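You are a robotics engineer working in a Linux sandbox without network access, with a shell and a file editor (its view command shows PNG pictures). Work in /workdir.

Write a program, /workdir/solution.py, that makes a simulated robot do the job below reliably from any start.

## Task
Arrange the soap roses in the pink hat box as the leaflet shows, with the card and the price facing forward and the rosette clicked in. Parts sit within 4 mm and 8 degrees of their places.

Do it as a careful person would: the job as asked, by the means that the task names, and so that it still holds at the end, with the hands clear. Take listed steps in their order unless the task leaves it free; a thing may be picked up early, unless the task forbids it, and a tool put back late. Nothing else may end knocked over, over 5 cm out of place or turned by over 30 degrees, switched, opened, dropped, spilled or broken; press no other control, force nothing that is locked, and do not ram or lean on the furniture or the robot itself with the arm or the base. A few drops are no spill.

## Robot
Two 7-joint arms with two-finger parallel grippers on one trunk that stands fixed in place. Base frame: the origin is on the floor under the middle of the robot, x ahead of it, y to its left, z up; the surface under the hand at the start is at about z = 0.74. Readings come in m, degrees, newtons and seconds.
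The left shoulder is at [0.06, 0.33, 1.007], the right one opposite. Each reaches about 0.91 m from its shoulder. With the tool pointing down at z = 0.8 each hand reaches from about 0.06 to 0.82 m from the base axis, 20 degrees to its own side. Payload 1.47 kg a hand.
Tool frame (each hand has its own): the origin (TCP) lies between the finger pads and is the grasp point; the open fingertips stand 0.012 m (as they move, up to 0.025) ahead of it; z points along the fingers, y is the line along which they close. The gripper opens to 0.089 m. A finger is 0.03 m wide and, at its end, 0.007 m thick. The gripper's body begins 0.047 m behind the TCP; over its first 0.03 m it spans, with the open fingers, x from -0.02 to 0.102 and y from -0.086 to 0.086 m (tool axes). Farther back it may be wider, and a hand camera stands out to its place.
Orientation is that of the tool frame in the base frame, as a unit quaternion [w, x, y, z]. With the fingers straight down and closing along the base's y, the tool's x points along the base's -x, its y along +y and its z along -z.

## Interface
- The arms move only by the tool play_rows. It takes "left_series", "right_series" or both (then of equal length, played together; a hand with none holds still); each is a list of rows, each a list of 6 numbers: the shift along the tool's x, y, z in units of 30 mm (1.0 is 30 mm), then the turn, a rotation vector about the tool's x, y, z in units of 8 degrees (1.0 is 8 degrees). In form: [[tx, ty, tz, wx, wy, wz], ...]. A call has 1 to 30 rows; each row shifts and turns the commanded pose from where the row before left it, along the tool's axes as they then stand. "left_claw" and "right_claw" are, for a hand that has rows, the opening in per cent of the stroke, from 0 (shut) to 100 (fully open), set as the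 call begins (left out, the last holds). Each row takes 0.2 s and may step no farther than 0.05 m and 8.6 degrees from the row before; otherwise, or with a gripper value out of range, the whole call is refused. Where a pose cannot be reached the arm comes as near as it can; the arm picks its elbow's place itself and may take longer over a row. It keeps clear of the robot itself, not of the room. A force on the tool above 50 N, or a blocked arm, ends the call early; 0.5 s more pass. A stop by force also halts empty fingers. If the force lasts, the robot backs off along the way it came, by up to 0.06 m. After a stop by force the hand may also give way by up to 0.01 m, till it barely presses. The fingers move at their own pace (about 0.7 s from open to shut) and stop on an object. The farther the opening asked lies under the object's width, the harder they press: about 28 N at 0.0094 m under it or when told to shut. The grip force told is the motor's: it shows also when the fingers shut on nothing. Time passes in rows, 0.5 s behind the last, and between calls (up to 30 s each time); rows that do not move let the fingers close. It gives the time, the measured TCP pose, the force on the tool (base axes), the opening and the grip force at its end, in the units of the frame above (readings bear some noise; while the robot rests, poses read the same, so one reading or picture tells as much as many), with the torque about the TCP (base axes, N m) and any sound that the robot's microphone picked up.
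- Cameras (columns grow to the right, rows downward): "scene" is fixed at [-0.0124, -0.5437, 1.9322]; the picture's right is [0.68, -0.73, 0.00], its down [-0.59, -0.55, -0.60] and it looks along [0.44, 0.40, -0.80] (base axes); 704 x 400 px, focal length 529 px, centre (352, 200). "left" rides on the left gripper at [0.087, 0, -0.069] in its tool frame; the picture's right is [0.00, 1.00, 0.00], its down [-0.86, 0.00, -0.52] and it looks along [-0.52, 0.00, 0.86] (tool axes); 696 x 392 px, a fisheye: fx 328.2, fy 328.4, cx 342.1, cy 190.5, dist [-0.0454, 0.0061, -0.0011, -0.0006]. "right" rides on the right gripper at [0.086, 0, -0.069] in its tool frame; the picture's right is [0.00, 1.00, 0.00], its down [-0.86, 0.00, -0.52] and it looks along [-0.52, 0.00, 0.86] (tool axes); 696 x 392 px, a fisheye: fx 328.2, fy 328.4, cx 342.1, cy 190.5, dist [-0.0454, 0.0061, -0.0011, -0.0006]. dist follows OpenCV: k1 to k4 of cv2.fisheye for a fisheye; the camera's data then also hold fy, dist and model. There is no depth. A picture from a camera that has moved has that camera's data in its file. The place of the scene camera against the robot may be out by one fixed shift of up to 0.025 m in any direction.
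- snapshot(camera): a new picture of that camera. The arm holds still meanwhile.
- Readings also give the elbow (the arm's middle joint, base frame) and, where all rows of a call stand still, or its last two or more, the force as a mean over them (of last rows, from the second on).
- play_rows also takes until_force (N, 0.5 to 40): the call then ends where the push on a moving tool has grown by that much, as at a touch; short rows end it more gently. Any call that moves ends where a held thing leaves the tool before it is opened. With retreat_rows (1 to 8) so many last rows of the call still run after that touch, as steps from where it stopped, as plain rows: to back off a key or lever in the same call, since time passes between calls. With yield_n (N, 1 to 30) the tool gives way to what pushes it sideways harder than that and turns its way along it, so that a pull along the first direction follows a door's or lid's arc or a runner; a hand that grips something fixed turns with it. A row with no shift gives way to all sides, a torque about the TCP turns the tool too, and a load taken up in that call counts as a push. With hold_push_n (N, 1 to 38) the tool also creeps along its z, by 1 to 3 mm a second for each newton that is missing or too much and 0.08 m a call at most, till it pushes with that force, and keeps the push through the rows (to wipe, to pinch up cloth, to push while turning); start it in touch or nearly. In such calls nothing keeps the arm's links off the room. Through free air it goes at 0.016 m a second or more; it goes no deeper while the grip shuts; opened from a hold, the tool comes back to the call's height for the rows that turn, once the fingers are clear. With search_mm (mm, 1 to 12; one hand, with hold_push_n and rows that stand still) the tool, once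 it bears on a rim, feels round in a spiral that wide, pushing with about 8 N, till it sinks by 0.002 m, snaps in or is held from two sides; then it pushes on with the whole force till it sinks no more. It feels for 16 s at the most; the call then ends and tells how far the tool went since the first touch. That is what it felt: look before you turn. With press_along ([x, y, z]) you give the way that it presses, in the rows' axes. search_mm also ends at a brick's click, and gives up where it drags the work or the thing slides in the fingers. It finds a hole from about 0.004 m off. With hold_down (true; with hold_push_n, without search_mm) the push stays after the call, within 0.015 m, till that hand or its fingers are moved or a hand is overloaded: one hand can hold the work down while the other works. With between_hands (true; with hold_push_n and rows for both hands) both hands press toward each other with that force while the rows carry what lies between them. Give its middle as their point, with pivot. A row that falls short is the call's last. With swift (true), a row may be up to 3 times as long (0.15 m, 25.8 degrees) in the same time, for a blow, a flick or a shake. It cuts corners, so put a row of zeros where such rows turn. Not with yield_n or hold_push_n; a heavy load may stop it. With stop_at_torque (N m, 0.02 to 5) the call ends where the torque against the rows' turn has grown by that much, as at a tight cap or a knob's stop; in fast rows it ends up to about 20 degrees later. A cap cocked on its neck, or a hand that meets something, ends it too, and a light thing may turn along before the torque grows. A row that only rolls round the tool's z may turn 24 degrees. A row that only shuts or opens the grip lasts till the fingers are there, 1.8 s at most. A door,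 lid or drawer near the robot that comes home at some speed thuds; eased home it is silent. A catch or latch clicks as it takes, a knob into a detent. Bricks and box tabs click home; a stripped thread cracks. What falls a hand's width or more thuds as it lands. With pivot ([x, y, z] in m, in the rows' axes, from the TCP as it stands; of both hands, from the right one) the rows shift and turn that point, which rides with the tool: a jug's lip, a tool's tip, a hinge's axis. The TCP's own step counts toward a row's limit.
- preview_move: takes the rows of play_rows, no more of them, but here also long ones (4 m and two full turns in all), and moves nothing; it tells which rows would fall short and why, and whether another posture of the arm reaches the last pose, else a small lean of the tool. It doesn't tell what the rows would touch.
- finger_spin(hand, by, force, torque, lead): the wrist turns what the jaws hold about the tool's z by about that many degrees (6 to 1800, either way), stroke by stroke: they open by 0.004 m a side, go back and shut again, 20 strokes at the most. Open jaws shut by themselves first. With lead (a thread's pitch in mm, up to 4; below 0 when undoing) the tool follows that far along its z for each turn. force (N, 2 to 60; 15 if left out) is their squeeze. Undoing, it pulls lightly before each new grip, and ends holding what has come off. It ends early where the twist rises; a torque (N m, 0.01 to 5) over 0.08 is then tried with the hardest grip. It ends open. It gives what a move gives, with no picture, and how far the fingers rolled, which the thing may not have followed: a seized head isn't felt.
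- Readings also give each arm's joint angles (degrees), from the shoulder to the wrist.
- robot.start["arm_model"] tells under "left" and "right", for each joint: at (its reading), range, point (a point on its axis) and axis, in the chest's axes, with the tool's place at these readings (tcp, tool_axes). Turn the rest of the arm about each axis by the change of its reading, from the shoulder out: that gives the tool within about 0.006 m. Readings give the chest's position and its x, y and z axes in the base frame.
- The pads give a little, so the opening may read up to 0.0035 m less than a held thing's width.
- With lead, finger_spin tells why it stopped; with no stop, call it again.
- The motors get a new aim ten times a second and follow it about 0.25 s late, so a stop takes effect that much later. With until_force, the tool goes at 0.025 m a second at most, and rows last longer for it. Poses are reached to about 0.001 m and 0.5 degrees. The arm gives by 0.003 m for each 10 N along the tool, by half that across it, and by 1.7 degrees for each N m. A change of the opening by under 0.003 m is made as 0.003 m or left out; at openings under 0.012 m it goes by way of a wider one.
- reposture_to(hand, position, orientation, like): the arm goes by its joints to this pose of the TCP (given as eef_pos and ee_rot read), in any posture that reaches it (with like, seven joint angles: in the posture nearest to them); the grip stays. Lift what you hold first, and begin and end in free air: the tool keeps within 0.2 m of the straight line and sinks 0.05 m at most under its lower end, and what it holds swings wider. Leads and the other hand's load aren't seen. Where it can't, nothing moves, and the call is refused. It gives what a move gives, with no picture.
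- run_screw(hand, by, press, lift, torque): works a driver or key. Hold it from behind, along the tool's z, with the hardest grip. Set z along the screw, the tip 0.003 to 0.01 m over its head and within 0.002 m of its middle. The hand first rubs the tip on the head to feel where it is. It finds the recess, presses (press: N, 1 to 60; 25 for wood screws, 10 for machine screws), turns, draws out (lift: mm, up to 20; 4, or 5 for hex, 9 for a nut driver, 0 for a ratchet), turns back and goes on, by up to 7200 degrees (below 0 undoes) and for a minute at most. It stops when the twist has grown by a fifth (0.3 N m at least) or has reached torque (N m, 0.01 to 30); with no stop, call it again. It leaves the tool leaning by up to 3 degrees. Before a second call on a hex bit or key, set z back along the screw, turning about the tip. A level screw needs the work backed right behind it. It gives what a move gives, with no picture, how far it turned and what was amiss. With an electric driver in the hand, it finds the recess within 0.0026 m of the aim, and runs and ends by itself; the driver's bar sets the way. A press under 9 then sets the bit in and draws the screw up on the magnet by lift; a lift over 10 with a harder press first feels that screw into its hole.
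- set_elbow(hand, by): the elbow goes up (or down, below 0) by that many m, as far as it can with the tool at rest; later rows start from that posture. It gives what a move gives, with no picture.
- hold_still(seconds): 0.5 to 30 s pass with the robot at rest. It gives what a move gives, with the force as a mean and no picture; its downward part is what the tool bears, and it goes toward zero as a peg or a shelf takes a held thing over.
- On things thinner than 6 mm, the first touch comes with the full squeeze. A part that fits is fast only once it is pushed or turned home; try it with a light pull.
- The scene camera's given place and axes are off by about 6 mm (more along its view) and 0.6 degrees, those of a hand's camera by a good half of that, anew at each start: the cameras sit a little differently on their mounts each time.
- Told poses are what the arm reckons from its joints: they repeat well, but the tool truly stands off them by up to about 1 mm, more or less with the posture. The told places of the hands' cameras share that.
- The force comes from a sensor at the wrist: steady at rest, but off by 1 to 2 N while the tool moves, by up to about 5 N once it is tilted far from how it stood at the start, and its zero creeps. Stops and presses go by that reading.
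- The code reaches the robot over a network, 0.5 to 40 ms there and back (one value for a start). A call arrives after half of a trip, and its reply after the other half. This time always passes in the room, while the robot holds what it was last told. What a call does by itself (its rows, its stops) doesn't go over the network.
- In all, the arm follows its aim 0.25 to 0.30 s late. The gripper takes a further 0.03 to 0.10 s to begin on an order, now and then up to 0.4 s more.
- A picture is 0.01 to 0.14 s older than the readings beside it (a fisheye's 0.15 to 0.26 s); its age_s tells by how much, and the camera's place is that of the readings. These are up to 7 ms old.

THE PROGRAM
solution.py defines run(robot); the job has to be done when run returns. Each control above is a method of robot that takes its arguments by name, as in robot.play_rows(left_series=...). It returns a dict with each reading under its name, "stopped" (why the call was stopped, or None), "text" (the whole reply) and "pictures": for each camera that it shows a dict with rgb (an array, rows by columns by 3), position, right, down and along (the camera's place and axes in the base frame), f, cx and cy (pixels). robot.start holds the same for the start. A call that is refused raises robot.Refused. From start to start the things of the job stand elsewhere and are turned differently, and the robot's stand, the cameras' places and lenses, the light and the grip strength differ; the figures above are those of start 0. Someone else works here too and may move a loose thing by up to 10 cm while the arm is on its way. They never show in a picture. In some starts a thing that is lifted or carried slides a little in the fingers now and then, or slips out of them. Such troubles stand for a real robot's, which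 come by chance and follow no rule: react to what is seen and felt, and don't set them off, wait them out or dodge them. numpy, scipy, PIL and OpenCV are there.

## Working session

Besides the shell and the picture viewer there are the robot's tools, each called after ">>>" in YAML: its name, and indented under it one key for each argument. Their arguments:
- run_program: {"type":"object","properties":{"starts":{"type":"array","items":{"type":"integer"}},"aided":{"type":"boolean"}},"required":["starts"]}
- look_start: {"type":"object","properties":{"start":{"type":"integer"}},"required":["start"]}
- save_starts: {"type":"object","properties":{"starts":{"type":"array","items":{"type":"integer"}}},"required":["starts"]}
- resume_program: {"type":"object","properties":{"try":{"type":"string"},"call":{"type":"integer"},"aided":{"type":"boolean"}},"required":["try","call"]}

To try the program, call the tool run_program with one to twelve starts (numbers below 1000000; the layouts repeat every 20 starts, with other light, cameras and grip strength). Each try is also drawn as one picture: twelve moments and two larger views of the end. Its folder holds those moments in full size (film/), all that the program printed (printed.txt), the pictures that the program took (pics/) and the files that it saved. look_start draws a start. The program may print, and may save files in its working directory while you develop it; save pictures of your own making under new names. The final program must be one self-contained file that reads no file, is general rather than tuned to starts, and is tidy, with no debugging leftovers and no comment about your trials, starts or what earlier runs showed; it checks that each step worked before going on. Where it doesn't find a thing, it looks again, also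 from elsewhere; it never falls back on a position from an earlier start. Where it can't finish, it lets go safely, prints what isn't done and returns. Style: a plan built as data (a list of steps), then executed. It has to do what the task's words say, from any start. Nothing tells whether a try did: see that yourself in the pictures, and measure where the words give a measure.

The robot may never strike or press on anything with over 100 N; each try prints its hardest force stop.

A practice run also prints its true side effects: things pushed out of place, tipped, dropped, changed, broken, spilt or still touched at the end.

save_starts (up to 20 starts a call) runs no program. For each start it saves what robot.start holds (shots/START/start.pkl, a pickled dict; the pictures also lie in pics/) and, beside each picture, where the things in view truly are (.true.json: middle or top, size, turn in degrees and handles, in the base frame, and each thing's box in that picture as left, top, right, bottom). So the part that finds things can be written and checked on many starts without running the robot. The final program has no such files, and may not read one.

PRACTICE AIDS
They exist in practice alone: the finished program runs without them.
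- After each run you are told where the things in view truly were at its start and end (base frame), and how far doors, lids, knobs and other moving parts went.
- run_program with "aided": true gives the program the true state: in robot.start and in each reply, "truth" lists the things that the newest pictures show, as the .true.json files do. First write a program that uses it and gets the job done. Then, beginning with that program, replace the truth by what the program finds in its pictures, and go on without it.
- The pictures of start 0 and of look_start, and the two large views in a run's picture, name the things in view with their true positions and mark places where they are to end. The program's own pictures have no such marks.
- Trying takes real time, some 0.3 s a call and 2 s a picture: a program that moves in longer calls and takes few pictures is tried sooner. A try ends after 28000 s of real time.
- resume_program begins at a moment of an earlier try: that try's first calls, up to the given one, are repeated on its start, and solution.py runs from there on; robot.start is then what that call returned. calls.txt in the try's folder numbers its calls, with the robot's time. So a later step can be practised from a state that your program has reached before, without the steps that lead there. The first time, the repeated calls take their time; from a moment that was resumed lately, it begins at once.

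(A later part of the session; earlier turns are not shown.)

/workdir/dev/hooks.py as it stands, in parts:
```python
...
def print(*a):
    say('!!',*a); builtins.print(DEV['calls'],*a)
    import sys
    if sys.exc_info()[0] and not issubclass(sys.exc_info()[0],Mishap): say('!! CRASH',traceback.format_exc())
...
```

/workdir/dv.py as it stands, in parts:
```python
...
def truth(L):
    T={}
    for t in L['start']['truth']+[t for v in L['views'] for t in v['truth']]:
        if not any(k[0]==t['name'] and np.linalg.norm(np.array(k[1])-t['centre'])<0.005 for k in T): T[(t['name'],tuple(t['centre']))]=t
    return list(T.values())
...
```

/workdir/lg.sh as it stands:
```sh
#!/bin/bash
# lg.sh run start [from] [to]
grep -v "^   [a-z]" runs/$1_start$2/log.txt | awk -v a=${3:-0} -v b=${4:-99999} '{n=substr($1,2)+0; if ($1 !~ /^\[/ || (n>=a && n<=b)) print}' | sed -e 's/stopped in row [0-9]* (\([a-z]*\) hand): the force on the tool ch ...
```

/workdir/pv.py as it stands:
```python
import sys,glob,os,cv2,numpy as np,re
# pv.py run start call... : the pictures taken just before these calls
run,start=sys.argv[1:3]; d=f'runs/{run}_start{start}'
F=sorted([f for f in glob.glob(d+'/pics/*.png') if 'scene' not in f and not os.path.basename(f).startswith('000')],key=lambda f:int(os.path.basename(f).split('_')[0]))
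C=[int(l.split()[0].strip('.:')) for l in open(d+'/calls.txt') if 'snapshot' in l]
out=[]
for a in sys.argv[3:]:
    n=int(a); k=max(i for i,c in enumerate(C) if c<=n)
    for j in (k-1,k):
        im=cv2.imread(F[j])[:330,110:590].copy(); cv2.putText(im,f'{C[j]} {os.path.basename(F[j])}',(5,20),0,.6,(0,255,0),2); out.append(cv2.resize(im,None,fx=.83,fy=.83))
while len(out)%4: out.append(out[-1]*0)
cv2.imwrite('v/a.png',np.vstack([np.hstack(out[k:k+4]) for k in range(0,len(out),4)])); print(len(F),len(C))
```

>>> run_program:
  starts: [123,124,125,126,127,128,129,130,131,132]
  aided: true

```text
start 123: the program ran to its end; ended at 1646 s after 1072 calls; force stops 0; side effects: none; picture: runs/041_start123/film.png
truly, at the start (base frame, m): pink hat box middle [0.63, 0.039, 0.781], turned -79.0 degrees; green foam riser middle [0.568, -0.173, 0.777], turned -90.0 degrees; pink soap rose middle [0.553, -0.37, 0.759], turned -38.0 degrees; cream soap rose middle [0.499, 0.275, 0.789], turned -90.0 degrees; pink soap rose middle [0.699, 0.274, 0.789], turned -90.0 degrees; cream soap rose middle [0.374, 0.376, 0.759], turned 117.0 degrees; pink soap rose middle [0.379, 0.15, 0.759], turned -86.0 degrees; cream soap rose middle [0.791, 0.387, 0.759], turned 81.0 degrees; pink soap rose middle [0.639, 0.466, 0.759], turned 102.0 degrees; cream soap rose middle [0.632, 0.207, 0.789], turned -90.0 degrees; pink soap rose middle [0.443, -0.389, 0.759], turned -54.0 degrees; cream soap rose middle [0.633, 0.342, 0.789], turned -90.0 degrees; red soap rose middle [0.566, 0.275, 0.789], turned -90.0 degrees; red soap rose middle [0.508, 0.422, 0.759], turned 81.0 degrees; red soap rose middle [0.415, 0.015, 0.759], turned 55.0 degrees; red soap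 rose middle [0.701, 0.208, 0.789], turned -90.0 degrees
truly, at the end (base frame, m): pink hat box middle [0.625, 0.038, 0.781], turned -78.0 degrees; green foam riser middle [0.632, 0.039, 0.839], turned -79.0 degrees; pink soap rose middle [0.622, -0.036, 0.827], turned 120.0 degrees; cream soap rose middle [0.642, 0.119, 0.827], turned -156.0 degrees; pink soap rose middle [0.687, 0.097, 0.827], turned -64.0 degrees; cream soap rose middle [0.577, -0.02, 0.827], turned 60.0 degrees; pink soap rose middle [0.705, 0.005, 0.827], turned -24.0 degrees; cream soap rose middle [0.559, 0.073, 0.827], turned 35.0 degrees; pink soap rose middle [0.553, 0.023, 0.827], turned 43.0 degrees; cream soap rose middle [0.71, 0.053, 0.827], turned -119.0 degrees; pink soap rose middle [0.591, 0.109, 0.827], turned 74.0 degrees; cream soap rose middle [0.673, -0.03, 0.827], turned -46.0 degrees; red soap rose middle [0.668, 0.02, 0.861], turned -47.0 degrees; red soap rose middle [0.625, -0.002, 0.861], turned 101.0 degrees; red soap rose middle [0.61, 0.074, 0.861], turned -110.0 degrees; red soap rose middle [0.661, 0.067, 0.861], turned -121.0 degrees
452 pink rose in outer hole 9: the pink rose is not where it was expected
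926 red rose in inner hole 2: the right arm found no free way
1072 end: sim 1646 s, real 1956 s, of it robot 1687 s, 326 MB

start 124: the program ran to its end; ended at 1593 s after 1033 calls; force stops 0; side effects: none; picture: runs/041_start124/film.png
truly, at the start (base frame, m): pink hat box middle [0.581, 0.042, 0.781], turned -86.0 degrees; green foam riser middle [0.393, -0.288, 0.769], turned -125.0 degrees; pink soap rose middle [0.404, -0.097, 0.759], turned -28.0 degrees; cream soap rose middle [0.324, 0.141, 0.759], turned -83.0 degrees; pink soap rose middle [0.644, 0.438, 0.759], turned 170.0 degrees; cream soap rose middle [0.5, 0.342, 0.789], turned -90.0 degrees; pink soap rose middle [0.41, 0.074, 0.759], turned -8.0 degrees; cream soap rose middle [0.555, 0.441, 0.759], turned -179.0 degrees; pink soap rose middle [0.792, 0.319, 0.759], turned 154.0 degrees; cream soap rose middle [0.632, 0.207, 0.789], turned -90.0 degrees; pink soap rose middle [0.632, -0.145, 0.767], turned 125.0 degrees; cream soap rose middle [0.633, 0.342, 0.789], turned -90.0 degrees; red soap rose middle [0.748, 0.429, 0.759], turned -50.0 degrees; red soap rose middle [0.565, 0.341, 0.789], turned -90.0 degrees; red soap rose middle [0.314, 0.24, 0.759], turned 75.0 degrees; red soap rose middle [0.459, 0.445, 0.759], turned -73.0 degrees
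truly, at the end (base frame, m): pink hat box middle [0.579, 0.045, 0.781], turned -86.0 degrees; green foam riser middle [0.585, 0.045, 0.839], turned -86.0 degrees; pink soap rose middle [0.556, 0.12, 0.827], turned -105.0 degrees; cream soap rose middle [0.518, 0.089, 0.827], turned 169.0 degrees; pink soap rose middle [0.505, 0.04, 0.827], turned 28.0 degrees; cream soap rose middle [0.613, -0.025, 0.827], turned -166.0 degrees; pink soap rose middle [0.647, 0.097, 0.827], turned 171.0 degrees; cream soap rose middle [0.524, -0.007, 0.827], turned -56.0 degrees; pink soap rose middle [0.567, -0.033, 0.827], turned -31.0 degrees; cream soap rose middle [0.666, 0.05, 0.827], turned -80.0 degrees; pink soap rose middle [0.653, 0.001, 0.827], turned -62.0 degrees; cream soap rose middle [0.606, 0.123, 0.827], turned -165.0 degrees; red soap rose middle [0.574, 0.005, 0.861], turned -68.0 degrees; red soap rose middle [0.618, 0.07, 0.861], turned -164.0 degrees; red soap rose middle [0.568, 0.083, 0.861], turned 30.0 degrees; red soap rose middle [0.544, 0.042, 0.861], turned 45.0 degrees
1033 end: sim 1593 s, real 1824 s, of it robot 1613 s, 327 MB

start 125: the program ran to its end; ended at 1750 s after 1168 calls; force stops 0; side effects: none; picture: runs/041_start125/film.png
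truly, at the start (base frame, m): pink hat box middle [0.574, -0.02, 0.781], turned -91.0 degrees; green foam riser middle [0.624, -0.232, 0.777], turned 5.0 degrees; pink soap rose middle [0.767, -0.277, 0.759], turned 60.0 degrees; cream soap rose middle [0.352, -0.11, 0.759], turned -72.0 degrees; pink soap rose middle [0.699, 0.224, 0.789], turned -90.0 degrees; cream soap rose middle [0.661, 0.385, 0.759], turned 103.0 degrees; pink soap rose middle [0.771, 0.371, 0.759], turned 113.0 degrees; cream soap rose middle [0.437, 0.285, 0.753], turned 78.0 degrees; pink soap rose middle [0.56, 0.372, 0.759], turned 86.0 degrees; cream soap rose middle [0.391, -0.02, 0.759], turned -146.0 degrees; pink soap rose middle [0.809, -0.404, 0.759], turned -32.0 degrees; cream soap rose middle [0.633, 0.292, 0.789], turned -90.0 degrees; red soap rose middle [0.441, 0.412, 0.759], turned 140.0 degrees; red soap rose middle [0.78, 0.28, 0.759], turned 30.0 degrees; red soap rose middle [0.325, 0.112, 0.759], turned -25.0 degrees; red soap rose middle [0.38, 0.219, 0.759], turned -134.0 degrees
truly, at the end (base frame, m): pink hat box middle [0.568, -0.018, 0.781], turned -91.0 degrees; green foam riser middle [0.575, -0.018, 0.839], turned 54.0 degrees; pink soap rose middle [0.638, -0.068, 0.827], turned -35.0 degrees; cream soap rose middle [0.599, -0.096, 0.827], turned -1.0 degrees; pink soap rose middle [0.64, 0.028, 0.827], turned -145.0 degrees; cream soap rose middle [0.508, -0.063, 0.827], turned 116.0 degrees; pink soap rose middle [0.548, -0.094, 0.827], turned 89.0 degrees; cream soap rose middle [0.512, 0.031, 0.827], turned 80.0 degrees; pink soap rose middle [0.551, 0.055, 0.827], turned 119.0 degrees; cream soap rose middle [0.602, 0.057, 0.827], turned 104.0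 degrees; pink soap rose middle [0.494, -0.017, 0.827], turned 119.0 degrees; cream soap rose middle [0.656, -0.02, 0.827], turned -133.0 degrees; red soap rose middle [0.609, 0.006, 0.861], turned 176.0 degrees; red soap rose middle [0.562, -0.058, 0.861], turned -38.0 degrees; red soap rose middle [0.608, -0.043, 0.861], turned -120.0 degrees; red soap rose middle [0.559, 0.019, 0.861], turned -133.0 degrees
759 red rose in inner hole 4: the red rose slipped out of the fingers
1022 red rose in inner hole 4: the red rose slipped out of the fingers
1168 end: sim 1750 s, real 2052 s, of it robot 1779 s, 326 MB

start 126: the program ran to its end; ended at 1894 s after 1275 calls; force stops 0; side effects: none; picture: runs/041_start126/film.png
truly, at the start (base frame, m): pink hat box middle [0.406, -0.007, 0.781], turned 78.0 degrees; green foam riser middle [0.399, -0.374, 0.769], turned -166.0 degrees; pink soap rose middle [0.534, -0.212, 0.767], turned 82.0 degrees; cream soap rose middle [0.339, 0.21, 0.759], turned 163.0 degrees; pink soap rose middle [0.699, 0.224, 0.789], turned -90.0 degrees; cream soap rose middle [0.788, 0.237, 0.759], turned -125.0 degrees; pink soap rose middle [0.648, 0.052, 0.759], turned 55.0 degrees; cream soap rose middle [0.572, 0.379, 0.759], turned -176.0 degrees; pink soap rose middle [0.792, 0.335, 0.759], turned -84.0 degrees; cream soap rose middle [0.632, 0.157, 0.789], turned -90.0 degrees; pink soap rose middle [0.568, -0.41, 0.759], turned 21.0 degrees; cream soap rose middle [0.673, 0.372, 0.759], turned 122.0 degrees; red soap rose middle [0.391, 0.321, 0.759], turned -39.0 degrees; red soap rose middle [0.494, 0.422, 0.759], turned -153.0 degrees; red soap rose middle [0.643, -0.07, 0.759], turned -143.0 degrees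; red soap rose middle [0.701, 0.158, 0.789], turned -90.0 degrees
truly, at the end (base frame, m): pink hat box middle [0.322, -0.072, 0.781], turned -90.0 degrees; green foam riser middle [0.33, -0.072, 0.839], turned -90.0 degrees; pink soap rose middle [0.391, -0.12, 0.827], turned 96.0 degrees; cream soap rose middle [0.354, 0.005, 0.827], turned -180.0 degrees; pink soap rose middle [0.393, -0.023, 0.827], turned -108.0 degrees; cream soap rose middle [0.263, -0.025, 0.827], turned 96.0 degrees; pink soap rose middle [0.306, 0.004, 0.827], turned -18.0 degrees; cream soap rose middle [0.354, -0.148, 0.827], turned -6.0 degrees; pink soap rose middle [0.248, -0.072, 0.827], turned 44.0 degrees; cream soap rose middle [0.406, -0.069, 0.827], turned -144.0 degrees; pink soap rose middle [0.304, -0.149, 0.827], turned 30.0 degrees; cream soap rose middle [0.263, -0.118, 0.827], turned 102.0 degrees; red soap rose middle [0.288, -0.071, 0.861], turned 24.0 degrees; red soap rose middle [0.316, -0.033, 0.861], turned -45.0 degrees; red soap rose middle [0.363, -0.097, 0.861], turned 132.0 degrees; red soap rose middle [0.364, -0.051, 0.861], turned -156.0 degrees
108 turn the box to the front: the fingers met something at the key
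302 price in its pocket: no hand can bring it there
343 price in its pocket: no hand can bring it there
381 price in its pocket: no hand can bring it there
419 price in its pocket: no hand can bring it there
1032 red rose in inner hole 5: the red rose slipped out of the fingers
1275 not done: price in its pocket
1275 end: sim 1894 s, real 2264 s, of it robot 1882 s, 326 MB

start 127: the program ran to its end; ended at 1774 s after 1188 calls; force stops 0; side effects: none; picture: runs/041_start127/film.png
truly, at the start (base frame, m): pink hat box middle [0.611, 0.045, 0.781], turned -89.0 degrees; green foam riser middle [0.436, -0.13, 0.777], turned -92.0 degrees; pink soap rose middle [0.742, -0.35, 0.759], turned -75.0 degrees; cream soap rose middle [0.494, 0.263, 0.789], turned -90.0 degrees; pink soap rose middle [0.693, 0.263, 0.789], turned -90.0 degrees; cream soap rose middle [0.303, 0.069, 0.759], turned 93.0 degrees; pink soap rose middle [0.302, 0.212, 0.759], turned 150.0 degrees; cream soap rose middle [0.698, 0.472, 0.759], turned 61.0 degrees; pink soap rose middle [0.783, 0.286, 0.759], turned -173.0 degrees; cream soap rose middle [0.627, 0.196, 0.789], turned -90.0 degrees; pink soap rose middle [0.496, -0.368, 0.759], turned 43.0 degrees; cream soap rose middle [0.576, 0.421, 0.759], turned -148.0 degrees; red soap rose middle [0.561, 0.264, 0.789], turned -90.0 degrees; red soap rose middle [0.479, 0.408, 0.759], turned 93.0 degrees; red soap rose middle [0.428, 0.065, 0.759], turned 36.0 degrees; red soap rose middle [0.756, 0.375, 0.759], turned 147.0 degrees
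truly, at the end (base frame, m): pink hat box middle [0.603, 0.048, 0.781], turned -89.0 degrees; green foam riser middle [0.61, 0.049, 0.839], turned -89.0 degrees; pink soap rose middle [0.586, -0.029, 0.827], turned 86.0 degrees; cream soap rose middle [0.633, 0.12, 0.827], turned -107.0 degrees; pink soap rose middle [0.674, 0.098, 0.827], turned -101.0 degrees; cream soap rose middle [0.635, -0.028, 0.827], turned 79.0 degrees; pink soap rose middle [0.583, 0.124, 0.827], turned -158.0 degrees; cream soap rose middle [0.547, -0.001, 0.827], turned 45.0 degrees; pink soap rose middle [0.675, 0.001, 0.827], turned -137.0 degrees; cream soap rose middle [0.69, 0.051, 0.827], turned -131.0 degrees; pink soap rose middle [0.533, 0.049, 0.827], turned 149.0 degrees; cream soap rose middle [0.547, 0.095, 0.827], turned 131.0 degrees; red soap rose middle [0.644, 0.07, 0.861], turned -155.0 degrees; red soap rose middle [0.568, 0.048, 0.861], turned 167.0 degrees; red soap rose middle [0.644, 0.027, 0.861], turned -47.0 degrees; red soap rose middle [0.596, 0.009, 0.861], turned 84.0 degrees
148 riser on the key: the riser is not where it was expected
1188 end: sim 1774 s, real 2168 s, of it robot 1798 s, 381 MB

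start 128: the program ran to its end; ended at 1465 s after 1001 calls; force stops 0; side effects: none; picture: runs/041_start128/film.png
truly, at the start (base frame, m): pink hat box middle [0.602, 0.047, 0.781], turned -97.0 degrees; green foam riser middle [0.567, -0.157, 0.777], turned -90.0 degrees; pink soap rose middle [0.535, -0.371, 0.759], turned 57.0 degrees; cream soap rose middle [0.797, 0.372, 0.759], turned 104.0 degrees; pink soap rose middle [0.384, 0.391, 0.759], turned 124.0 degrees; cream soap rose middle [0.5, 0.342, 0.789], turned -90.0 degrees; pink soap rose middle [0.412, -0.075, 0.759], turned -12.0 degrees; cream soap rose middle [0.532, 0.47, 0.759], turned -20.0 degrees; pink soap rose middle [0.652, 0.426, 0.759], turned -101.0 degrees; cream soap rose middle [0.632, 0.207, 0.789], turned -90.0 degrees; pink soap rose middle [0.315, -0.091, 0.759], turned -7.0 degrees; cream soap rose middle [0.804, 0.274, 0.759], turned -54.0 degrees; red soap rose middle [0.566, 0.275, 0.789], turned -90.0 degrees; red soap rose middle [0.565, 0.341, 0.789], turned -90.0 degrees; red soap rose middle [0.338, 0.228, 0.759], turned -97.0 degrees; red soap rose middle [0.701, 0.208, 0.789], turned -90.0 degrees
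truly, at the end (base frame, m): pink hat box middle [0.597, 0.048, 0.781], turned -96.0 degrees; green foam riser middle [0.603, 0.047, 0.839], turned -22.0 degrees; pink soap rose middle [0.524, 0.055, 0.827], turned 146.0 degrees; cream soap rose middle [0.545, 0.101, 0.827], turned 118.0 degrees; pink soap rose middle [0.571, -0.026, 0.827], turned 71.0 degrees; cream soap rose middle [0.637, 0.116, 0.827], turned -156.0 degrees; pink soap rose middle [0.67, 0.084, 0.827], turned -56.0 degrees; cream soap rose middle [0.535, 0.006, 0.827], turned 102.0 degrees; pink soap rose middle [0.586, 0.126, 0.827], turned 126.0 degrees; cream soap rose middle [0.684, 0.038, 0.827], turned -126.0 degrees; pink soap rose middle [0.663, -0.008, 0.827], turned -126.0 degrees; cream soap rose middle [0.62, -0.032, 0.827], turned 34.0 degrees; red soap rose middle [0.634, 0.019, 0.861], turned -64.0 degrees; red soap rose middle [0.596, 0.088, 0.861], turned -136.0 degrees; red soap rose middle [0.588, 0.009, 0.861], turned 13.0 degrees; red soap rose middle [0.639, 0.067, 0.861], turned -112.0 degrees
1001 end: sim 1465 s, real 1762 s, of it robot 1527 s, 326 MB

start 129: the program ran to its end; ended at 1623 s after 1061 calls; force stops 0; side effects: none; picture: runs/041_start129/film.png
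truly, at the start (base frame, m): pink hat box middle [0.593, -0.02, 0.781], turned -85.0 degrees; green foam riser middle [0.449, -0.206, 0.776], turned -76.0 degrees; pink soap rose middle [0.523, -0.427, 0.759], turned 126.0 degrees; cream soap rose middle [0.499, 0.225, 0.789], turned -90.0 degrees; pink soap rose middle [0.783, 0.375, 0.759], turned 73.0 degrees; cream soap rose middle [0.439, 0.357, 0.753], turned 94.0 degrees; pink soap rose middle [0.377, -0.012, 0.759], turned -143.0 degrees; cream soap rose middle [0.555, 0.393, 0.756], turned 58.0 degrees; pink soap rose middle [0.802, 0.213, 0.759], turned 37.0 degrees; cream soap rose middle [0.632, 0.157, 0.789], turned -90.0 degrees; pink soap rose middle [0.826, -0.372, 0.759], turned -113.0 degrees; cream soap rose middle [0.686, 0.384, 0.759], turned -8.0 degrees; red soap rose middle [0.39, 0.079, 0.759], turned 133.0 degrees; red soap rose middle [0.397, 0.247, 0.759], turned 18.0 degrees; red soap rose middle [0.412, -0.106, 0.759], turned 90.0 degrees; red soap rose middle [0.701, 0.158, 0.789], turned -90.0 degrees
truly, at the end (base frame, m): pink hat box middle [0.592, -0.021, 0.781], turned -85.0 degrees; green foam riser middle [0.598, -0.021, 0.839], turned -12.0 degrees; pink soap rose middle [0.567, 0.054, 0.827], turned 77.0 degrees; cream soap rose middle [0.618, 0.057, 0.827], turned -91.0 degrees; pink soap rose middle [0.518, -0.027, 0.827], turned -7.0 degrees; cream soap rose middle [0.542, -0.071, 0.827], turned 106.0 degrees; pink soap rose middle [0.658, 0.034, 0.827], turned 113.0 degrees; cream soap rose middle [0.529, 0.02, 0.827], turned 171.0 degrees; pink soap rose middle [0.667, -0.063, 0.827], turned -30.0 degrees; cream soap rose middle [0.679, -0.013, 0.827], turned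 -68.0 degrees; pink soap rose middle [0.579, -0.098, 0.827], turned -163.0 degrees; cream soap rose middle [0.63, -0.094, 0.827], turned 5.0 degrees; red soap rose middle [0.58, 0.017, 0.861], turned 55.0 degrees; red soap rose middle [0.557, -0.026, 0.861], turned 96.0 degrees; red soap rose middle [0.634, -0.042, 0.861], turned 6.0 degrees; red soap rose middle [0.63, 0.006, 0.861], turned -114.0 degrees
902 red rose in inner hole 2: the right hand has no room to look
1061 end: sim 1623 s, real 1933 s, of it robot 1657 s, 326 MB

start 130: the program ran to its end; ended at 2115 s after 1376 calls; force stops 0; side effects: order cream was pushed out of place; picture: runs/041_start130/film.png
truly, at the start (base frame, m): pink hat box middle [0.615, 0.015, 0.781], turned -86.0 degrees; green foam riser middle [0.495, -0.175, 0.777], turned -10.0 degrees; pink soap rose middle [0.677, -0.366, 0.759], turned -145.0 degrees; cream soap rose middle [0.442, -0.036, 0.759], turned -49.0 degrees; pink soap rose middle [0.788, 0.288, 0.753], turned -26.0 degrees; cream soap rose middle [0.632, 0.426, 0.759], turned -146.0 degrees; pink soap rose middle [0.343, 0.287, 0.759], turned -160.0 degrees; cream soap rose middle [0.789, 0.359, 0.759], turned -157.0 degrees; pink soap rose middle [0.701, 0.325, 0.789], turned -93.0 degrees; cream soap rose middle [0.624, 0.194, 0.789], turned -93.0 degrees; pink soap rose middle [0.529, -0.373, 0.759], turned -94.0 degrees; cream soap rose middle [0.634, 0.328, 0.789], turned -93.0 degrees; red soap rose middle [0.563, 0.266, 0.789], turned -93.0 degrees; red soap rose middle [0.538, 0.467, 0.759], turned -28.0 degrees; red soap rose middle [0.39, 0.102, 0.759], turned 16.0 degrees; red soap rose middle [0.693, 0.191, 0.789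], turned -93.0 degrees
truly, at the end (base frame, m): pink hat box middle [0.614, 0.014, 0.781], turned -86.0 degrees; green foam riser middle [0.62, 0.014, 0.839], turned -14.0 degrees; pink soap rose middle [0.541, 0.009, 0.827], turned 64.0 degrees; cream soap rose middle [0.653, -0.058, 0.827], turned 6.0 degrees; pink soap rose middle [0.689, -0.029, 0.827], turned 155.0 degrees; cream soap rose middle [0.56, -0.038, 0.827], turned -85.0 degrees; pink soap rose middle [0.591, 0.089, 0.827], turned 14.0 degrees; cream soap rose middle [0.554, 0.058, 0.827], turned 148.0 degrees; pink soap rose middle [0.682, 0.062, 0.827], turned -104.0 degrees; cream soap rose middle [0.702, 0.019, 0.827], turned -80.0 degrees; pink soap rose middle [0.599, -0.062, 0.827], turned 87.0 degrees; cream soap rose middle [0.642, 0.088, 0.827], turned -56.0 degrees; red soap rose middle [0.655, -0.01, 0.861], turned -58.0 degrees; red soap rose middle [0.429, -0.209, 0.756], turned 21.0 degrees; red soap rose middle [0.612, -0.026, 0.861], turned 94.0 degrees; red soap rose middle [0.653, 0.039, 0.861], turned -80.0 degrees
140 rosette in its socket: the fingers met something at the rosette
187 rosette in its socket: it lay where no grip gets at it and was pushed aside
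231 rosette in its socket: it lay where no grip gets at it and was pushed aside
276 rosette in its socket: it lay where no grip gets at it and was pushed aside
315 rosette clicked in: the rosette is not in its socket
353 rosette clicked in: the rosette is not in its socket
391 rosette clicked in: the rosette is not in its socket
429 rosette clicked in: the rosette is not in its socket
591 pink rose in outer hole 5: the pink rose is not where it was expected
1016 pink rose in outer hole 5: the pink rose lay badly and was moved to a free spot
1200 red rose in inner hole 5: the red rose slipped out of the fingers
1374 red rose in inner hole 1: the red rose slipped out of the fingers
1376 not done: rosette in its socket
1376 not done: rosette clicked in
1376 not done: red rose in inner hole 5
1376 not done: red rose in inner hole 1
1376 not done: card in the tube
1376 not done: audit
1376 end: sim 2115 s, real 2508 s, of it robot 1964 s, 353 MB

start 131: the program ran to its end; ended at 1796 s after 1206 calls; force stops 0; side effects: none; picture: runs/041_start131/film.png
truly, at the start (base frame, m): pink hat box middle [0.622, 0.045, 0.781], turned -93.0 degrees; green foam riser middle [0.416, 0.034, 0.769], turned 97.0 degrees; pink soap rose middle [0.529, -0.146, 0.767], turned -148.0 degrees; cream soap rose middle [0.318, 0.153, 0.759], turned 134.0 degrees; pink soap rose middle [0.8, 0.307, 0.759], turned -134.0 degrees; cream soap rose middle [0.68, 0.446, 0.759], turned -148.0 degrees; pink soap rose middle [0.395, -0.125, 0.759], turned 79.0 degrees; cream soap rose middle [0.398, 0.298, 0.759], turned 98.0 degrees; pink soap rose middle [0.701, 0.342, 0.789], turned -90.0 degrees; cream soap rose middle [0.632, 0.207, 0.789], turned -90.0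 degrees; pink soap rose middle [0.664, -0.369, 0.759], turned -146.0 degrees; cream soap rose middle [0.406, 0.164, 0.759], turned -177.0 degrees; red soap rose middle [0.566, 0.275, 0.789], turned -90.0 degrees; red soap rose middle [0.455, 0.413, 0.759], turned -103.0 degrees; red soap rose middle [0.556, 0.421, 0.759], turned -156.0 degrees; red soap rose middle [0.701, 0.208, 0.789], turned -90.0 degrees
truly, at the end (base frame, m): pink hat box middle [0.619, 0.044, 0.781], turned -92.0 degrees; green foam riser middle [0.626, 0.044, 0.839], turned 127.0 degrees; pink soap rose middle [0.689, -0.006, 0.827], turned -14.0 degrees; cream soap rose middle [0.562, 0.092, 0.827], turned 107.0 degrees; pink soap rose middle [0.6, -0.031, 0.827], turned 45.0 degrees; cream soap rose middle [0.651, 0.12, 0.827], turned -23.0 degrees; pink soap rose middle [0.603, 0.121, 0.827], turned 130.0 degrees; cream soap rose middle [0.559, 0.0, 0.827], turned -146.0 degrees; pink soap rose middle [0.693, 0.088, 0.827], turned -151.0 degrees; cream soap rose middle [0.706, 0.041, 0.827], turned -122.0 degrees; pink soap rose middle [0.545, 0.046, 0.827], turned 147.0 degrees; cream soap rose middle [0.649, -0.029, 0.827], turned 45.0 degrees; red soap rose middle [0.659, 0.025, 0.861], turned 85.0 degrees; red soap rose middle [0.614, 0.083, 0.861], turned 84.0 degrees; red soap rose middle [0.616, 0.004, 0.861], turned -107.0 degrees; red soap rose middle [0.66, 0.068, 0.861], turned -83.0 degrees
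344 pink rose in outer hole 5: the pink rose slipped out of the fingers
345 cream rose in outer hole 8: the left arm was stopped on its way: stopped (left hand): the held thing left the tool; the commanded pose is now the measured one
753 cream rose in outer hole 8: the cream rose is not where it was expected
942 red rose in inner hole 5: the red rose slipped out of the fingers
1206 end: sim 1796 s, real 2158 s, of it robot 1864 s, 325 MB

start 132: the program ran to its end; ended at 1674 s after 1091 calls; force stops 0; side effects: none; picture: runs/041_start132/film.png
truly, at the start (base frame, m): pink hat box middle [0.612, 0.08, 0.781], turned 94.0 degrees; green foam riser middle [0.388, -0.256, 0.769], turned 78.0 degrees; pink soap rose middle [0.795, -0.223, 0.759], turned -51.0 degrees; cream soap rose middle [0.499, 0.325, 0.789], turned -90.0 degrees; pink soap rose middle [0.699, 0.324, 0.789], turned -90.0 degrees; cream soap rose middle [0.385, 0.44, 0.759], turned -146.0 degrees; pink soap rose middle [0.423, 0.051, 0.759], turned -142.0 degrees; cream soap rose middle [0.778, 0.357, 0.759], turned 137.0 degrees; pink soap rose middle [0.739, 0.488, 0.759], turned 29.0 degrees; cream soap rose middle [0.632, 0.257, 0.789], turned -90.0 degrees; pink soap rose middle [0.349, -0.125, 0.759], turned -101.0 degrees; cream soap rose middle [0.646, 0.508, 0.759], turned 71.0 degrees; red soap rose middle [0.283, 0.255, 0.759], turned 41.0 degrees; red soap rose middle [0.403, 0.197, 0.759], turned 149.0 degrees; red soap rose middle [0.566, 0.258, 0.789], turned -90.0 degrees; red soap rose middle [0.507, 0.469, 0.759], turned -13.0 degrees
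truly, at the end (base frame, m): pink hat box middle [0.591, 0.076, 0.781], turned -89.0 degrees; green foam riser middle [0.597, 0.077, 0.839], turned 127.0 degrees; pink soap rose middle [0.574, 0.001, 0.827], turned -171.0 degrees; cream soap rose middle [0.62, 0.154, 0.827], turned -139.0 degrees; pink soap rose middle [0.661, 0.126, 0.827], turned -58.0 degrees; cream soap rose middle [0.533, 0.118, 0.827], turned 106.0 degrees; pink soap rose middle [0.66, 0.034, 0.827], turned 97.0 degrees; cream soap rose middle [0.625, 0.001, 0.827], turned 124.0 degrees; pink soap rose middle [0.517, 0.074, 0.827], turned 18.0 degrees; cream soap rose middle [0.679, 0.079, 0.827], turned -58.0 degrees; pink soap rose middle [0.57, 0.152, 0.827], turned 133.0 degrees; cream soap rose middle [0.533, 0.029, 0.827], turned 87.0 degrees; red soap rose middle [0.581, 0.114, 0.861], turned 109.0 degrees; red soap rose middle [0.628, 0.051, 0.861], turned 49.0 degrees; red soap rose middle [0.631, 0.102, 0.861], turned -155.0 degrees; red soap rose middle [0.588, 0.037, 0.861], turned 109.0 degrees
1091 end: sim 1674 s, real 1951 s, of it robot 1711 s, 326 MB
```

```bash
cd /workdir && cat > au.py <<'E'
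import sys,glob,cv2,numpy as np
F=sorted(glob.glob(f'runs/{sys.argv[1]}_start*/audit.jpg')); out=[]
for f in F:
    im=cv2.resize(cv2.imread(f),None,fx=.72,fy=.72); cv2.putText(im,f.split('start')[1][:3],(5,20),0,.7,(0,255,0),2); out.append(im)
while len(out)%5: out.append(out[-1]*0)
cv2.imwrite('v/a.png',np.vstack([np.hstack(out[k:k+5]) for k in range(0,len(out),5)]))
E
python au.py 041
```

```text
(no output)
```

View /workdir/v/a.png

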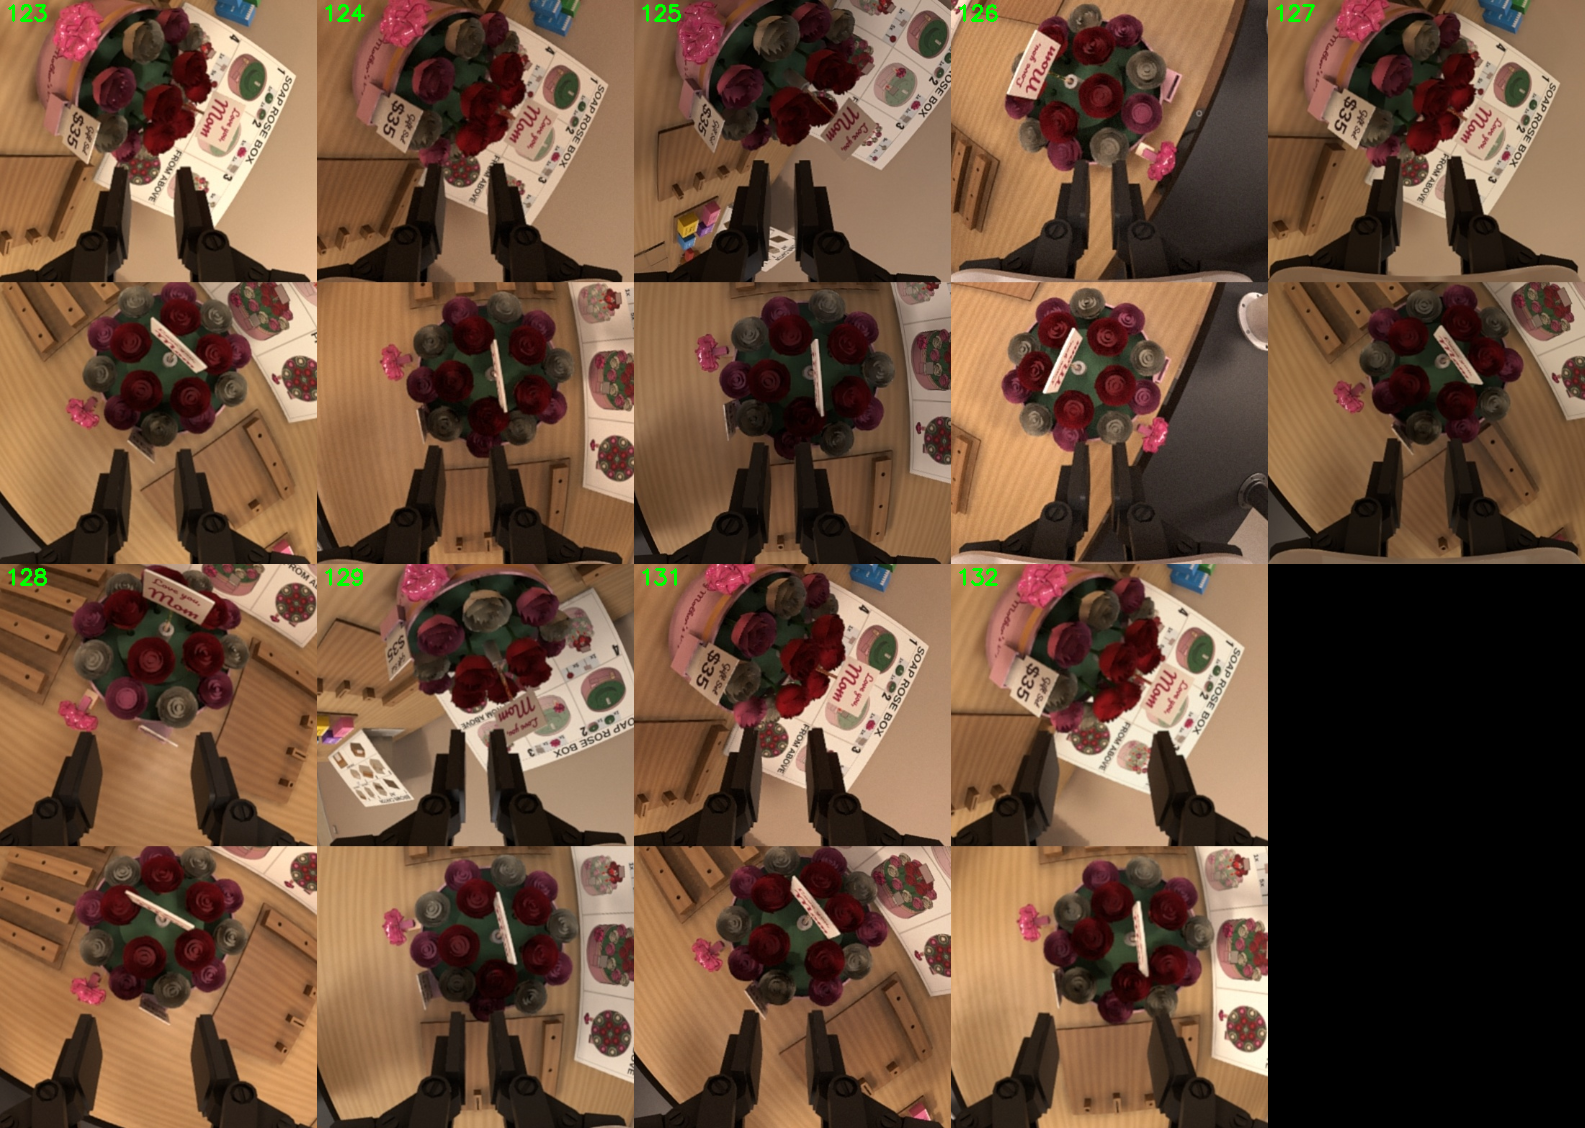

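```bash
cd /workdir && ./lg.sh 041 130 120 280 | grep -v "box (\|wall\|edge" | cut -c1-200; grep -h "rosette" runs/041_start130/log.txt | grep "^   " | head -6; python pv.py 041 130 137 187 231 276; python - <<'E'
import json
last={}
for l in open('runs/041_start130/truth.txt'):
    c,t,T=json.loads(l)
    for x in T:
        if 'rosette' in x['name'] or 'order' in x['name']:
            k=([round(v,3) for v in x['centre']],x.get('yaw'),x.get('tilt'))
            if k!=last.get(x['name']): print(c,x['name'],k); last[x['name']]=k
E
```

```text
[121 167s 286r] shows riser 2 True [0.6222 0.0161 0.8379]
[136 188s 306r] fit fit_0136_1.jpg satin at [ 0.7919 -0.2126 0.7744] moved [-0.2 0.4 -0.2] [-0.6 -0.3 -1.9] match [[0.64, 0.93, 0.94], [0.96, 0.95, 0.96]] true-est pink soap rose [-114.9 -153.4 -15.4]
[138 192s 309r] stop: play_rows the force on the tool changed by as much None [-0.1, 0.1, -0.1] [-0.5, 0.4, -0.9]
[138 192s 309r] slide right 4 to [ 0.7911 -0.2222 0.7747] short 18.5 ang 0.2
[139 193s 309r] slide right 4 to [ 0.7911 -0.2222 0.7747] short 3.0 ang 0.1
[140 194s 310r] slide right None to [ 0.7823 -0.2156 0.8286] short 2.1 ang 0.1
[140 194s 310r] !! rosette in its socket: the fingers met something at the rosette
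[182 239s 361r] TRACK True [0.6221 0.0157 0.8085] -176.2
[182 239s 390r] STOCK 
[182 239s 391r] PLAN rosette [ 0.1048 -0.0397] None
[182 239s 391r] SHOVE rosette [ 0.8038 -0.231 0.7767]
[186 278s 421r] slide right 4 to [ 0.812 -0.2649 0.7711] short 1.9 ang 0.4
[187 281s 423r] !! rosette in its socket: it lay where no grip gets at it and was pushed aside
[226 320s 465r] TRACK True [0.6222 0.0157 0.8085] -176.2
[226 320s 488r] STOCK 
[226 320s 489r] PLAN rosette [ 0.1048 -0.0397] None
[226 320s 489r] SHOVE rosette [ 0.8451 -0.2768 0.7779]
[230 355s 514r] slide right 4 to [ 0.8676 -0.284 0.77 ] short 0.7 ang 0.3
[231 358s 517r] !! rosette in its socket: it lay where no grip gets at it and was pushed aside
[270 396s 558r] TRACK True [0.6222 0.0157 0.8084] -176.2
[270 396s 582r] STOCK 
[270 396s 583r] PLAN rosette [ 0.1048 -0.0397] None
[270 396s 583r] SHOVE rosette [ 0.6139 -0.4727 0.7773]
[275 434s 612r] slide right 4 to [ 0.6642 -0.4717 0.7865] short 2.0 ang 0.4
[276 437s 615r] !! rosette in its socket: it lay where no grip gets at it and was pushed aside
   rosette [ 0.79  -0.213  0.773] 0.92  
   rosette [ 0.804 -0.231  0.777] 0.97  
   rosette [ 0.845 -0.277  0.778] 0.93  
   rosette [ 0.614 -0.473  0.777] 0.46 
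   rosette [ 0.676 -0.462  0.774] 0.64  
   rosette [ 0.674 -0.439  0.782] 0.66  
283 283
```

View /workdir/v/a.png

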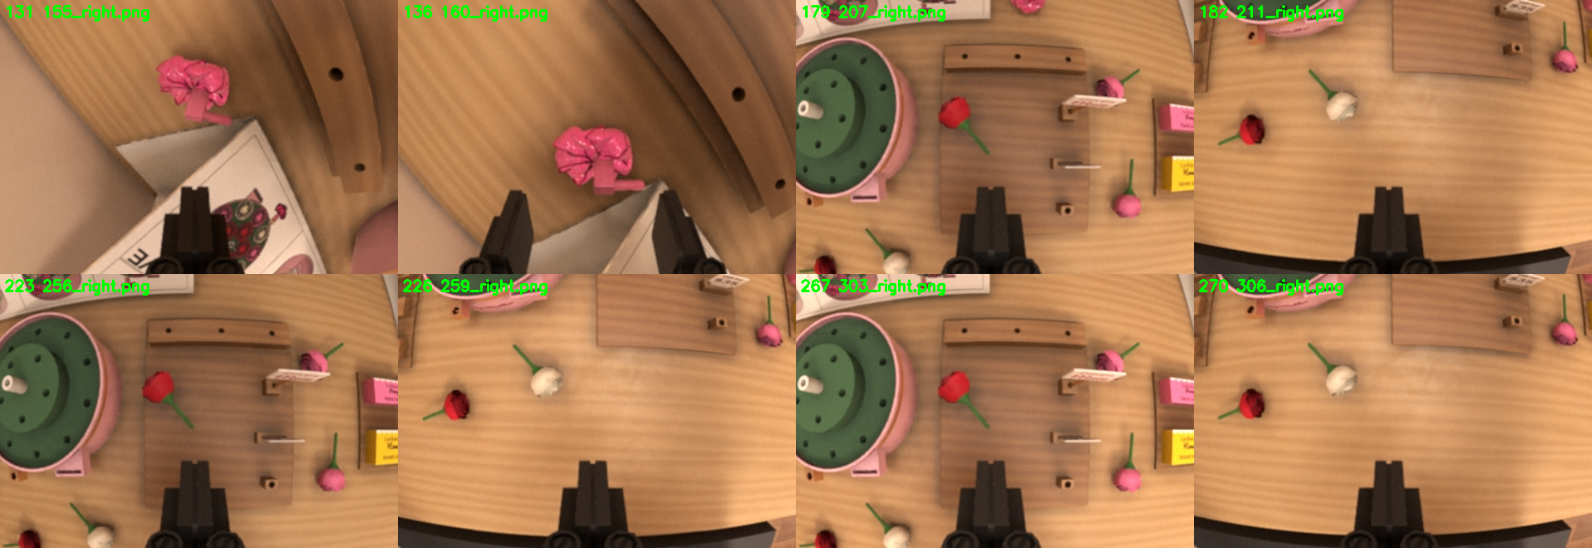

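```bash
cd /workdir && for a in "123 440 452" "123 905 926" "129 880 902" "130 580 591" "131 735 753" "127 135 148" "126 95 130"; do set -- $a; echo "== $1"; ./lg.sh 041 $1 $2 $3 | cut -c1-230 | tail -7; done; grep -c "swing off" runs/041_*/log.txt; grep -h "swing off" runs/041_*/log.txt | head; grep -h "slide [a-z]* 2 to" runs/041_*/log.txt | awk '$(NF-2)>4' | head; cat src/25_fit.py | sed -n 40,104p
```

```text
== 123
[442 652s 802r] box (6, 0) [-0.4 0.1 -0.3] 0.13
[442 652s 802r] fit fit_0442_25.jpg cream at [ 0.6738 -0.031 0.8269] moved [-0.2 0.5 -0.3] [-0. 0. 0.] match [[1.0]] true-est cream soap rose [1.2 2. 0.1]
[442 652s 806r] PLAN rose pink [ 0.0247 -0.076 ] (([ 0.5514, -0.3701, 0.7609]), 'lying', 'right', 'stem', 0.016, (2.2))
[452 669s 817r] fit fit_0452_26.jpg pink at [ 0.548 -0.3652 0.748 ] moved [-12.8 -5.8 2.1] [ 0.7 7. -0. ] match [[0.84, 0.01], [0.97, 0.0]] true-est pink soap rose [76. 1.2 8. ]
[452 669s 817r] !! pink rose in outer hole 9: the pink rose is not where it was expected
== 123
[907 1387s 1616r] claw left 0.033 0.0395
[926 1417s 1650r] !! red rose in inner hole 2: the right arm found no free way
== 129
[887 1353s 1570r] fit fit_0887_59.jpg red at [ 0.3906 -0.082 0.9402] moved [1.4 0.9 1.8] [ 0.3 -1.2 0.2] match [[0.9]] true-est red soap rose [ 0.4 0. -1.2]
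[891 1360s 1578r] claw left 0.033 0.0396
[902 1376s 1598r] !! red rose in inner hole 2: the right hand has no room to look
== 130
[581 912s 1221r] box (11, 0) [-1.1 -0.6 -0.3] 0.08
[581 912s 1221r] fit fit_0581_10.jpg pink at [0.6835 0.0639 0.8266] moved [ 0.2 -2.5 0.4] [ 0. 0. -0.] match [[0.89]] true-est pink soap rose [-1.5 -1.9 0.4]
[581 912s 1227r] PLAN rose pink [-0.0647 0.047 ] (([ 0.6789, -0.3654, 0.7603]), 'lying', 'right', 'stem', 0.016, (3.5))
[591 929s 1240r] fit fit_0591_11.jpg pink at [ 0.6839 -0.3322 0.771 ] moved [ 8.9 -21.4 -26.5] [-14.2 0. -0. ] match [[0.01, 0.46], [0.0, 0.14]] true-est pink soap rose [ 76.1 -33.8 -18. ]
[591 929s 1240r] !! pink rose in outer hole 5: the pink rose is not where it was expected
== 131
[738 1103s 1274r] slide right 5.0 to [ 0.6837 -0.0157 0.8805] short 0.3 ang 0.2
[738 1103s 1274r] feel True f [ 1.1 -0.5 0.1] h 10.1
[742 1106s 1277r] box (5, 0) [-0.3 0.4 -0.3] -0.01
[742 1106s 1277r] fit fit_0742_43.jpg pink at [ 0.6895 -0.0068 0.8267] moved [-0.7 -0.3 -0.2] [-0. 0. -0.] match [[0.88]] true-est pink soap rose [-0.5 0.8 0.3]
[742 1106s 1280r] PLAN rose cream [-0.0247 -0.076 ] (([0.6801, 0.4436, 0.7585]), 'lying', 'left', 'stem', 0.016, (3.2))
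[753 1126s 1295r] fit fit_0753_44.jpg cream at [0.682 0.4701 0.7581] moved [ -3.3 -16.7 -20.4] [-17.7 39.3 0. ] match [[0.01, 0.71], [0.0, 0.04]] true-est cream soap rose [-37. 14.9 -5.1]
[753 1126s 1295r] !! cream rose in outer hole 8: the cream rose is not where it was expected
== 127
[136 172s 377r] STOCK 
[136 172s 378r] wall 0.6400000000000001
[136 172s 378r] edge 0.19100000000000003
[136 172s 379r] PLAN riser [0. 0.] (([ 0.4365, -0.1282, 0.7754]), 'up', 'left', 'tube', 0.036, (0.2))
[148 215s 412r] !! riser on the key: the riser is not where it was expected
== 126
[100 138s 233r] box (18, 0) [0. 0. 0.] -0.01
[100 138s 233r] TRACK True [ 0.3995 -0.0067 0.8102] -11.9
[105 145s 240r] box (8, 0) [-0.2 0.1 -0.6] -0.02
[107 149s 245r] stop: play_rows the force on the tool changed by as much None [-0.5, -0.1, -0.8] [0.3, -0.4, 0.5]
[107 149s 245r] slide right 4 to [ 0.401 -0.007 0.8364] short 8.4 ang 0.4
[108 151s 246r] !! turn the box to the front: the fingers met something at the key
runs/041_start123/log.txt:0
runs/041_start124/log.txt:0
runs/041_start125/log.txt:0
runs/041_start126/log.txt:0
runs/041_start127/log.txt:0
runs/041_start128/log.txt:0
runs/041_start129/log.txt:0
runs/041_start130/log.txt:0
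runs/041_start131/log.txt:0
runs/041_start132/log.txt:0
[331 466s 693r]   slide right 2 to [ 0.4789 -0.2427  0.8772] short 49.4 ang 0.2
    def cover(self, image, poses, bodies):
        """For each pose the image's sum (mm^2) over what the bodies cover."""
        corners = [self.project(poses, body) for body in bodies]
        every = np.concatenate(corners, 1)
        low = np.clip(every.min(1) - 1, 0, len(image) - 1).astype(int)
        high = np.clip(every.max(1) + 2, low + 1, len(image)).astype(int)
        corners = [np.round((c - low[:, None]) * 16).astype(np.int32) for c in corners]
        sums = np.zeros(len(poses))
        for k, ((left, top), (right, bottom)) in enumerate(zip(low, high)):
            mask = np.zeros((bottom - top, right - left), np.uint8)
            for c in corners:
                cv2.fillConvexPoly(mask, cv2.convexHull(c[k]), 1, shift=4)
            sums[k] = cv2.mean(image[top:bottom, left:right], mask)[0] * cv2.countNonZero(mask)
        return sums * (1000 * self.step) ** 2


def search(score, count, rounds, size=40):
    """The point near the origin with the highest score, by random trials that narrow down."""
    random = np.random.default_rng(0)
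    weights = np.log(size // 4 + 0.5) - np.log(np.arange(1, size // 4 + 1))
    weights /= weights.sum()
    mean, covariance = np.zeros(count), np.eye(count)
    for _ in range(rounds):
        steps = random.standard_normal((size // 2, count)) @ np.linalg.cholesky(covariance).T
        steps = np.r_[steps, -steps]
        best = steps[np.argsort(-score(mean + steps))[:len(weights)]]
        mean = mean + weights @ best
        covariance = 0.5 * covariance + 0.5 * (best.T * weights) @ best + 1e-8 * np.eye(count)
    return mean


def nudges(x):
    T = np.tile(np.eye(4), (len(x), 1, 1))
    T[:, :3, :3], T[:, :3, 3] = Rotation.from_rotvec(x[:, 3:]).as_matrix(), x[:, :3]
    return T


class Sight:
    """A shape and the parts of some pictures where it is expected."""

    def __init__(self, coats, pictures, pose, margin=0.02, step=0.0005):
        self.coats = coats
        corners = np.concatenate([body for coat in coats for body in coat.bodies])
        middle = (corners.min(0) + corners.max(0)) / 2
        half = norm(corners - middle).max() + margin
        self.patches = [Patch(picture, carry(pose, middle), pose[:3, 2], half, coats, step) for picture in pictures]

    def sums(self, layer, poses):
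        return np.array([[patch.cover(image, poses, coat.bodies) for coat, image in zip(self.coats, getattr(patch, layer))]
                         for patch in self.patches])

    def score(self, poses):
        return np.array([coat.weight for coat in self.coats]) @ self.sums('gain', poses).sum(0)

    def fit(self, pose, slack, about=None, rounds=22):
        """The best pose near the given one; slack tells how far it may be off along and about the axes of a frame."""
        about = pose if about is None else about
        free, inner = np.diag(slack)[np.flatnonzero(slack)], inverse(about) @ pose
        x = search(lambda x: self.score(about @ nudges(x @ free) @ inner) - 2 * (x ** 2).sum(1), len(free), rounds)
        return nudged(about, x @ free) @ inner

    def match(self, pose):
        """For each picture and coat, the share of its area in sight that has the right colour."""
        shown, other = self.sums('shown', pose[None])[..., 0], self.sums('other', pose[None])[..., 0]
        return (shown + 2) / (shown + other + 4)
```

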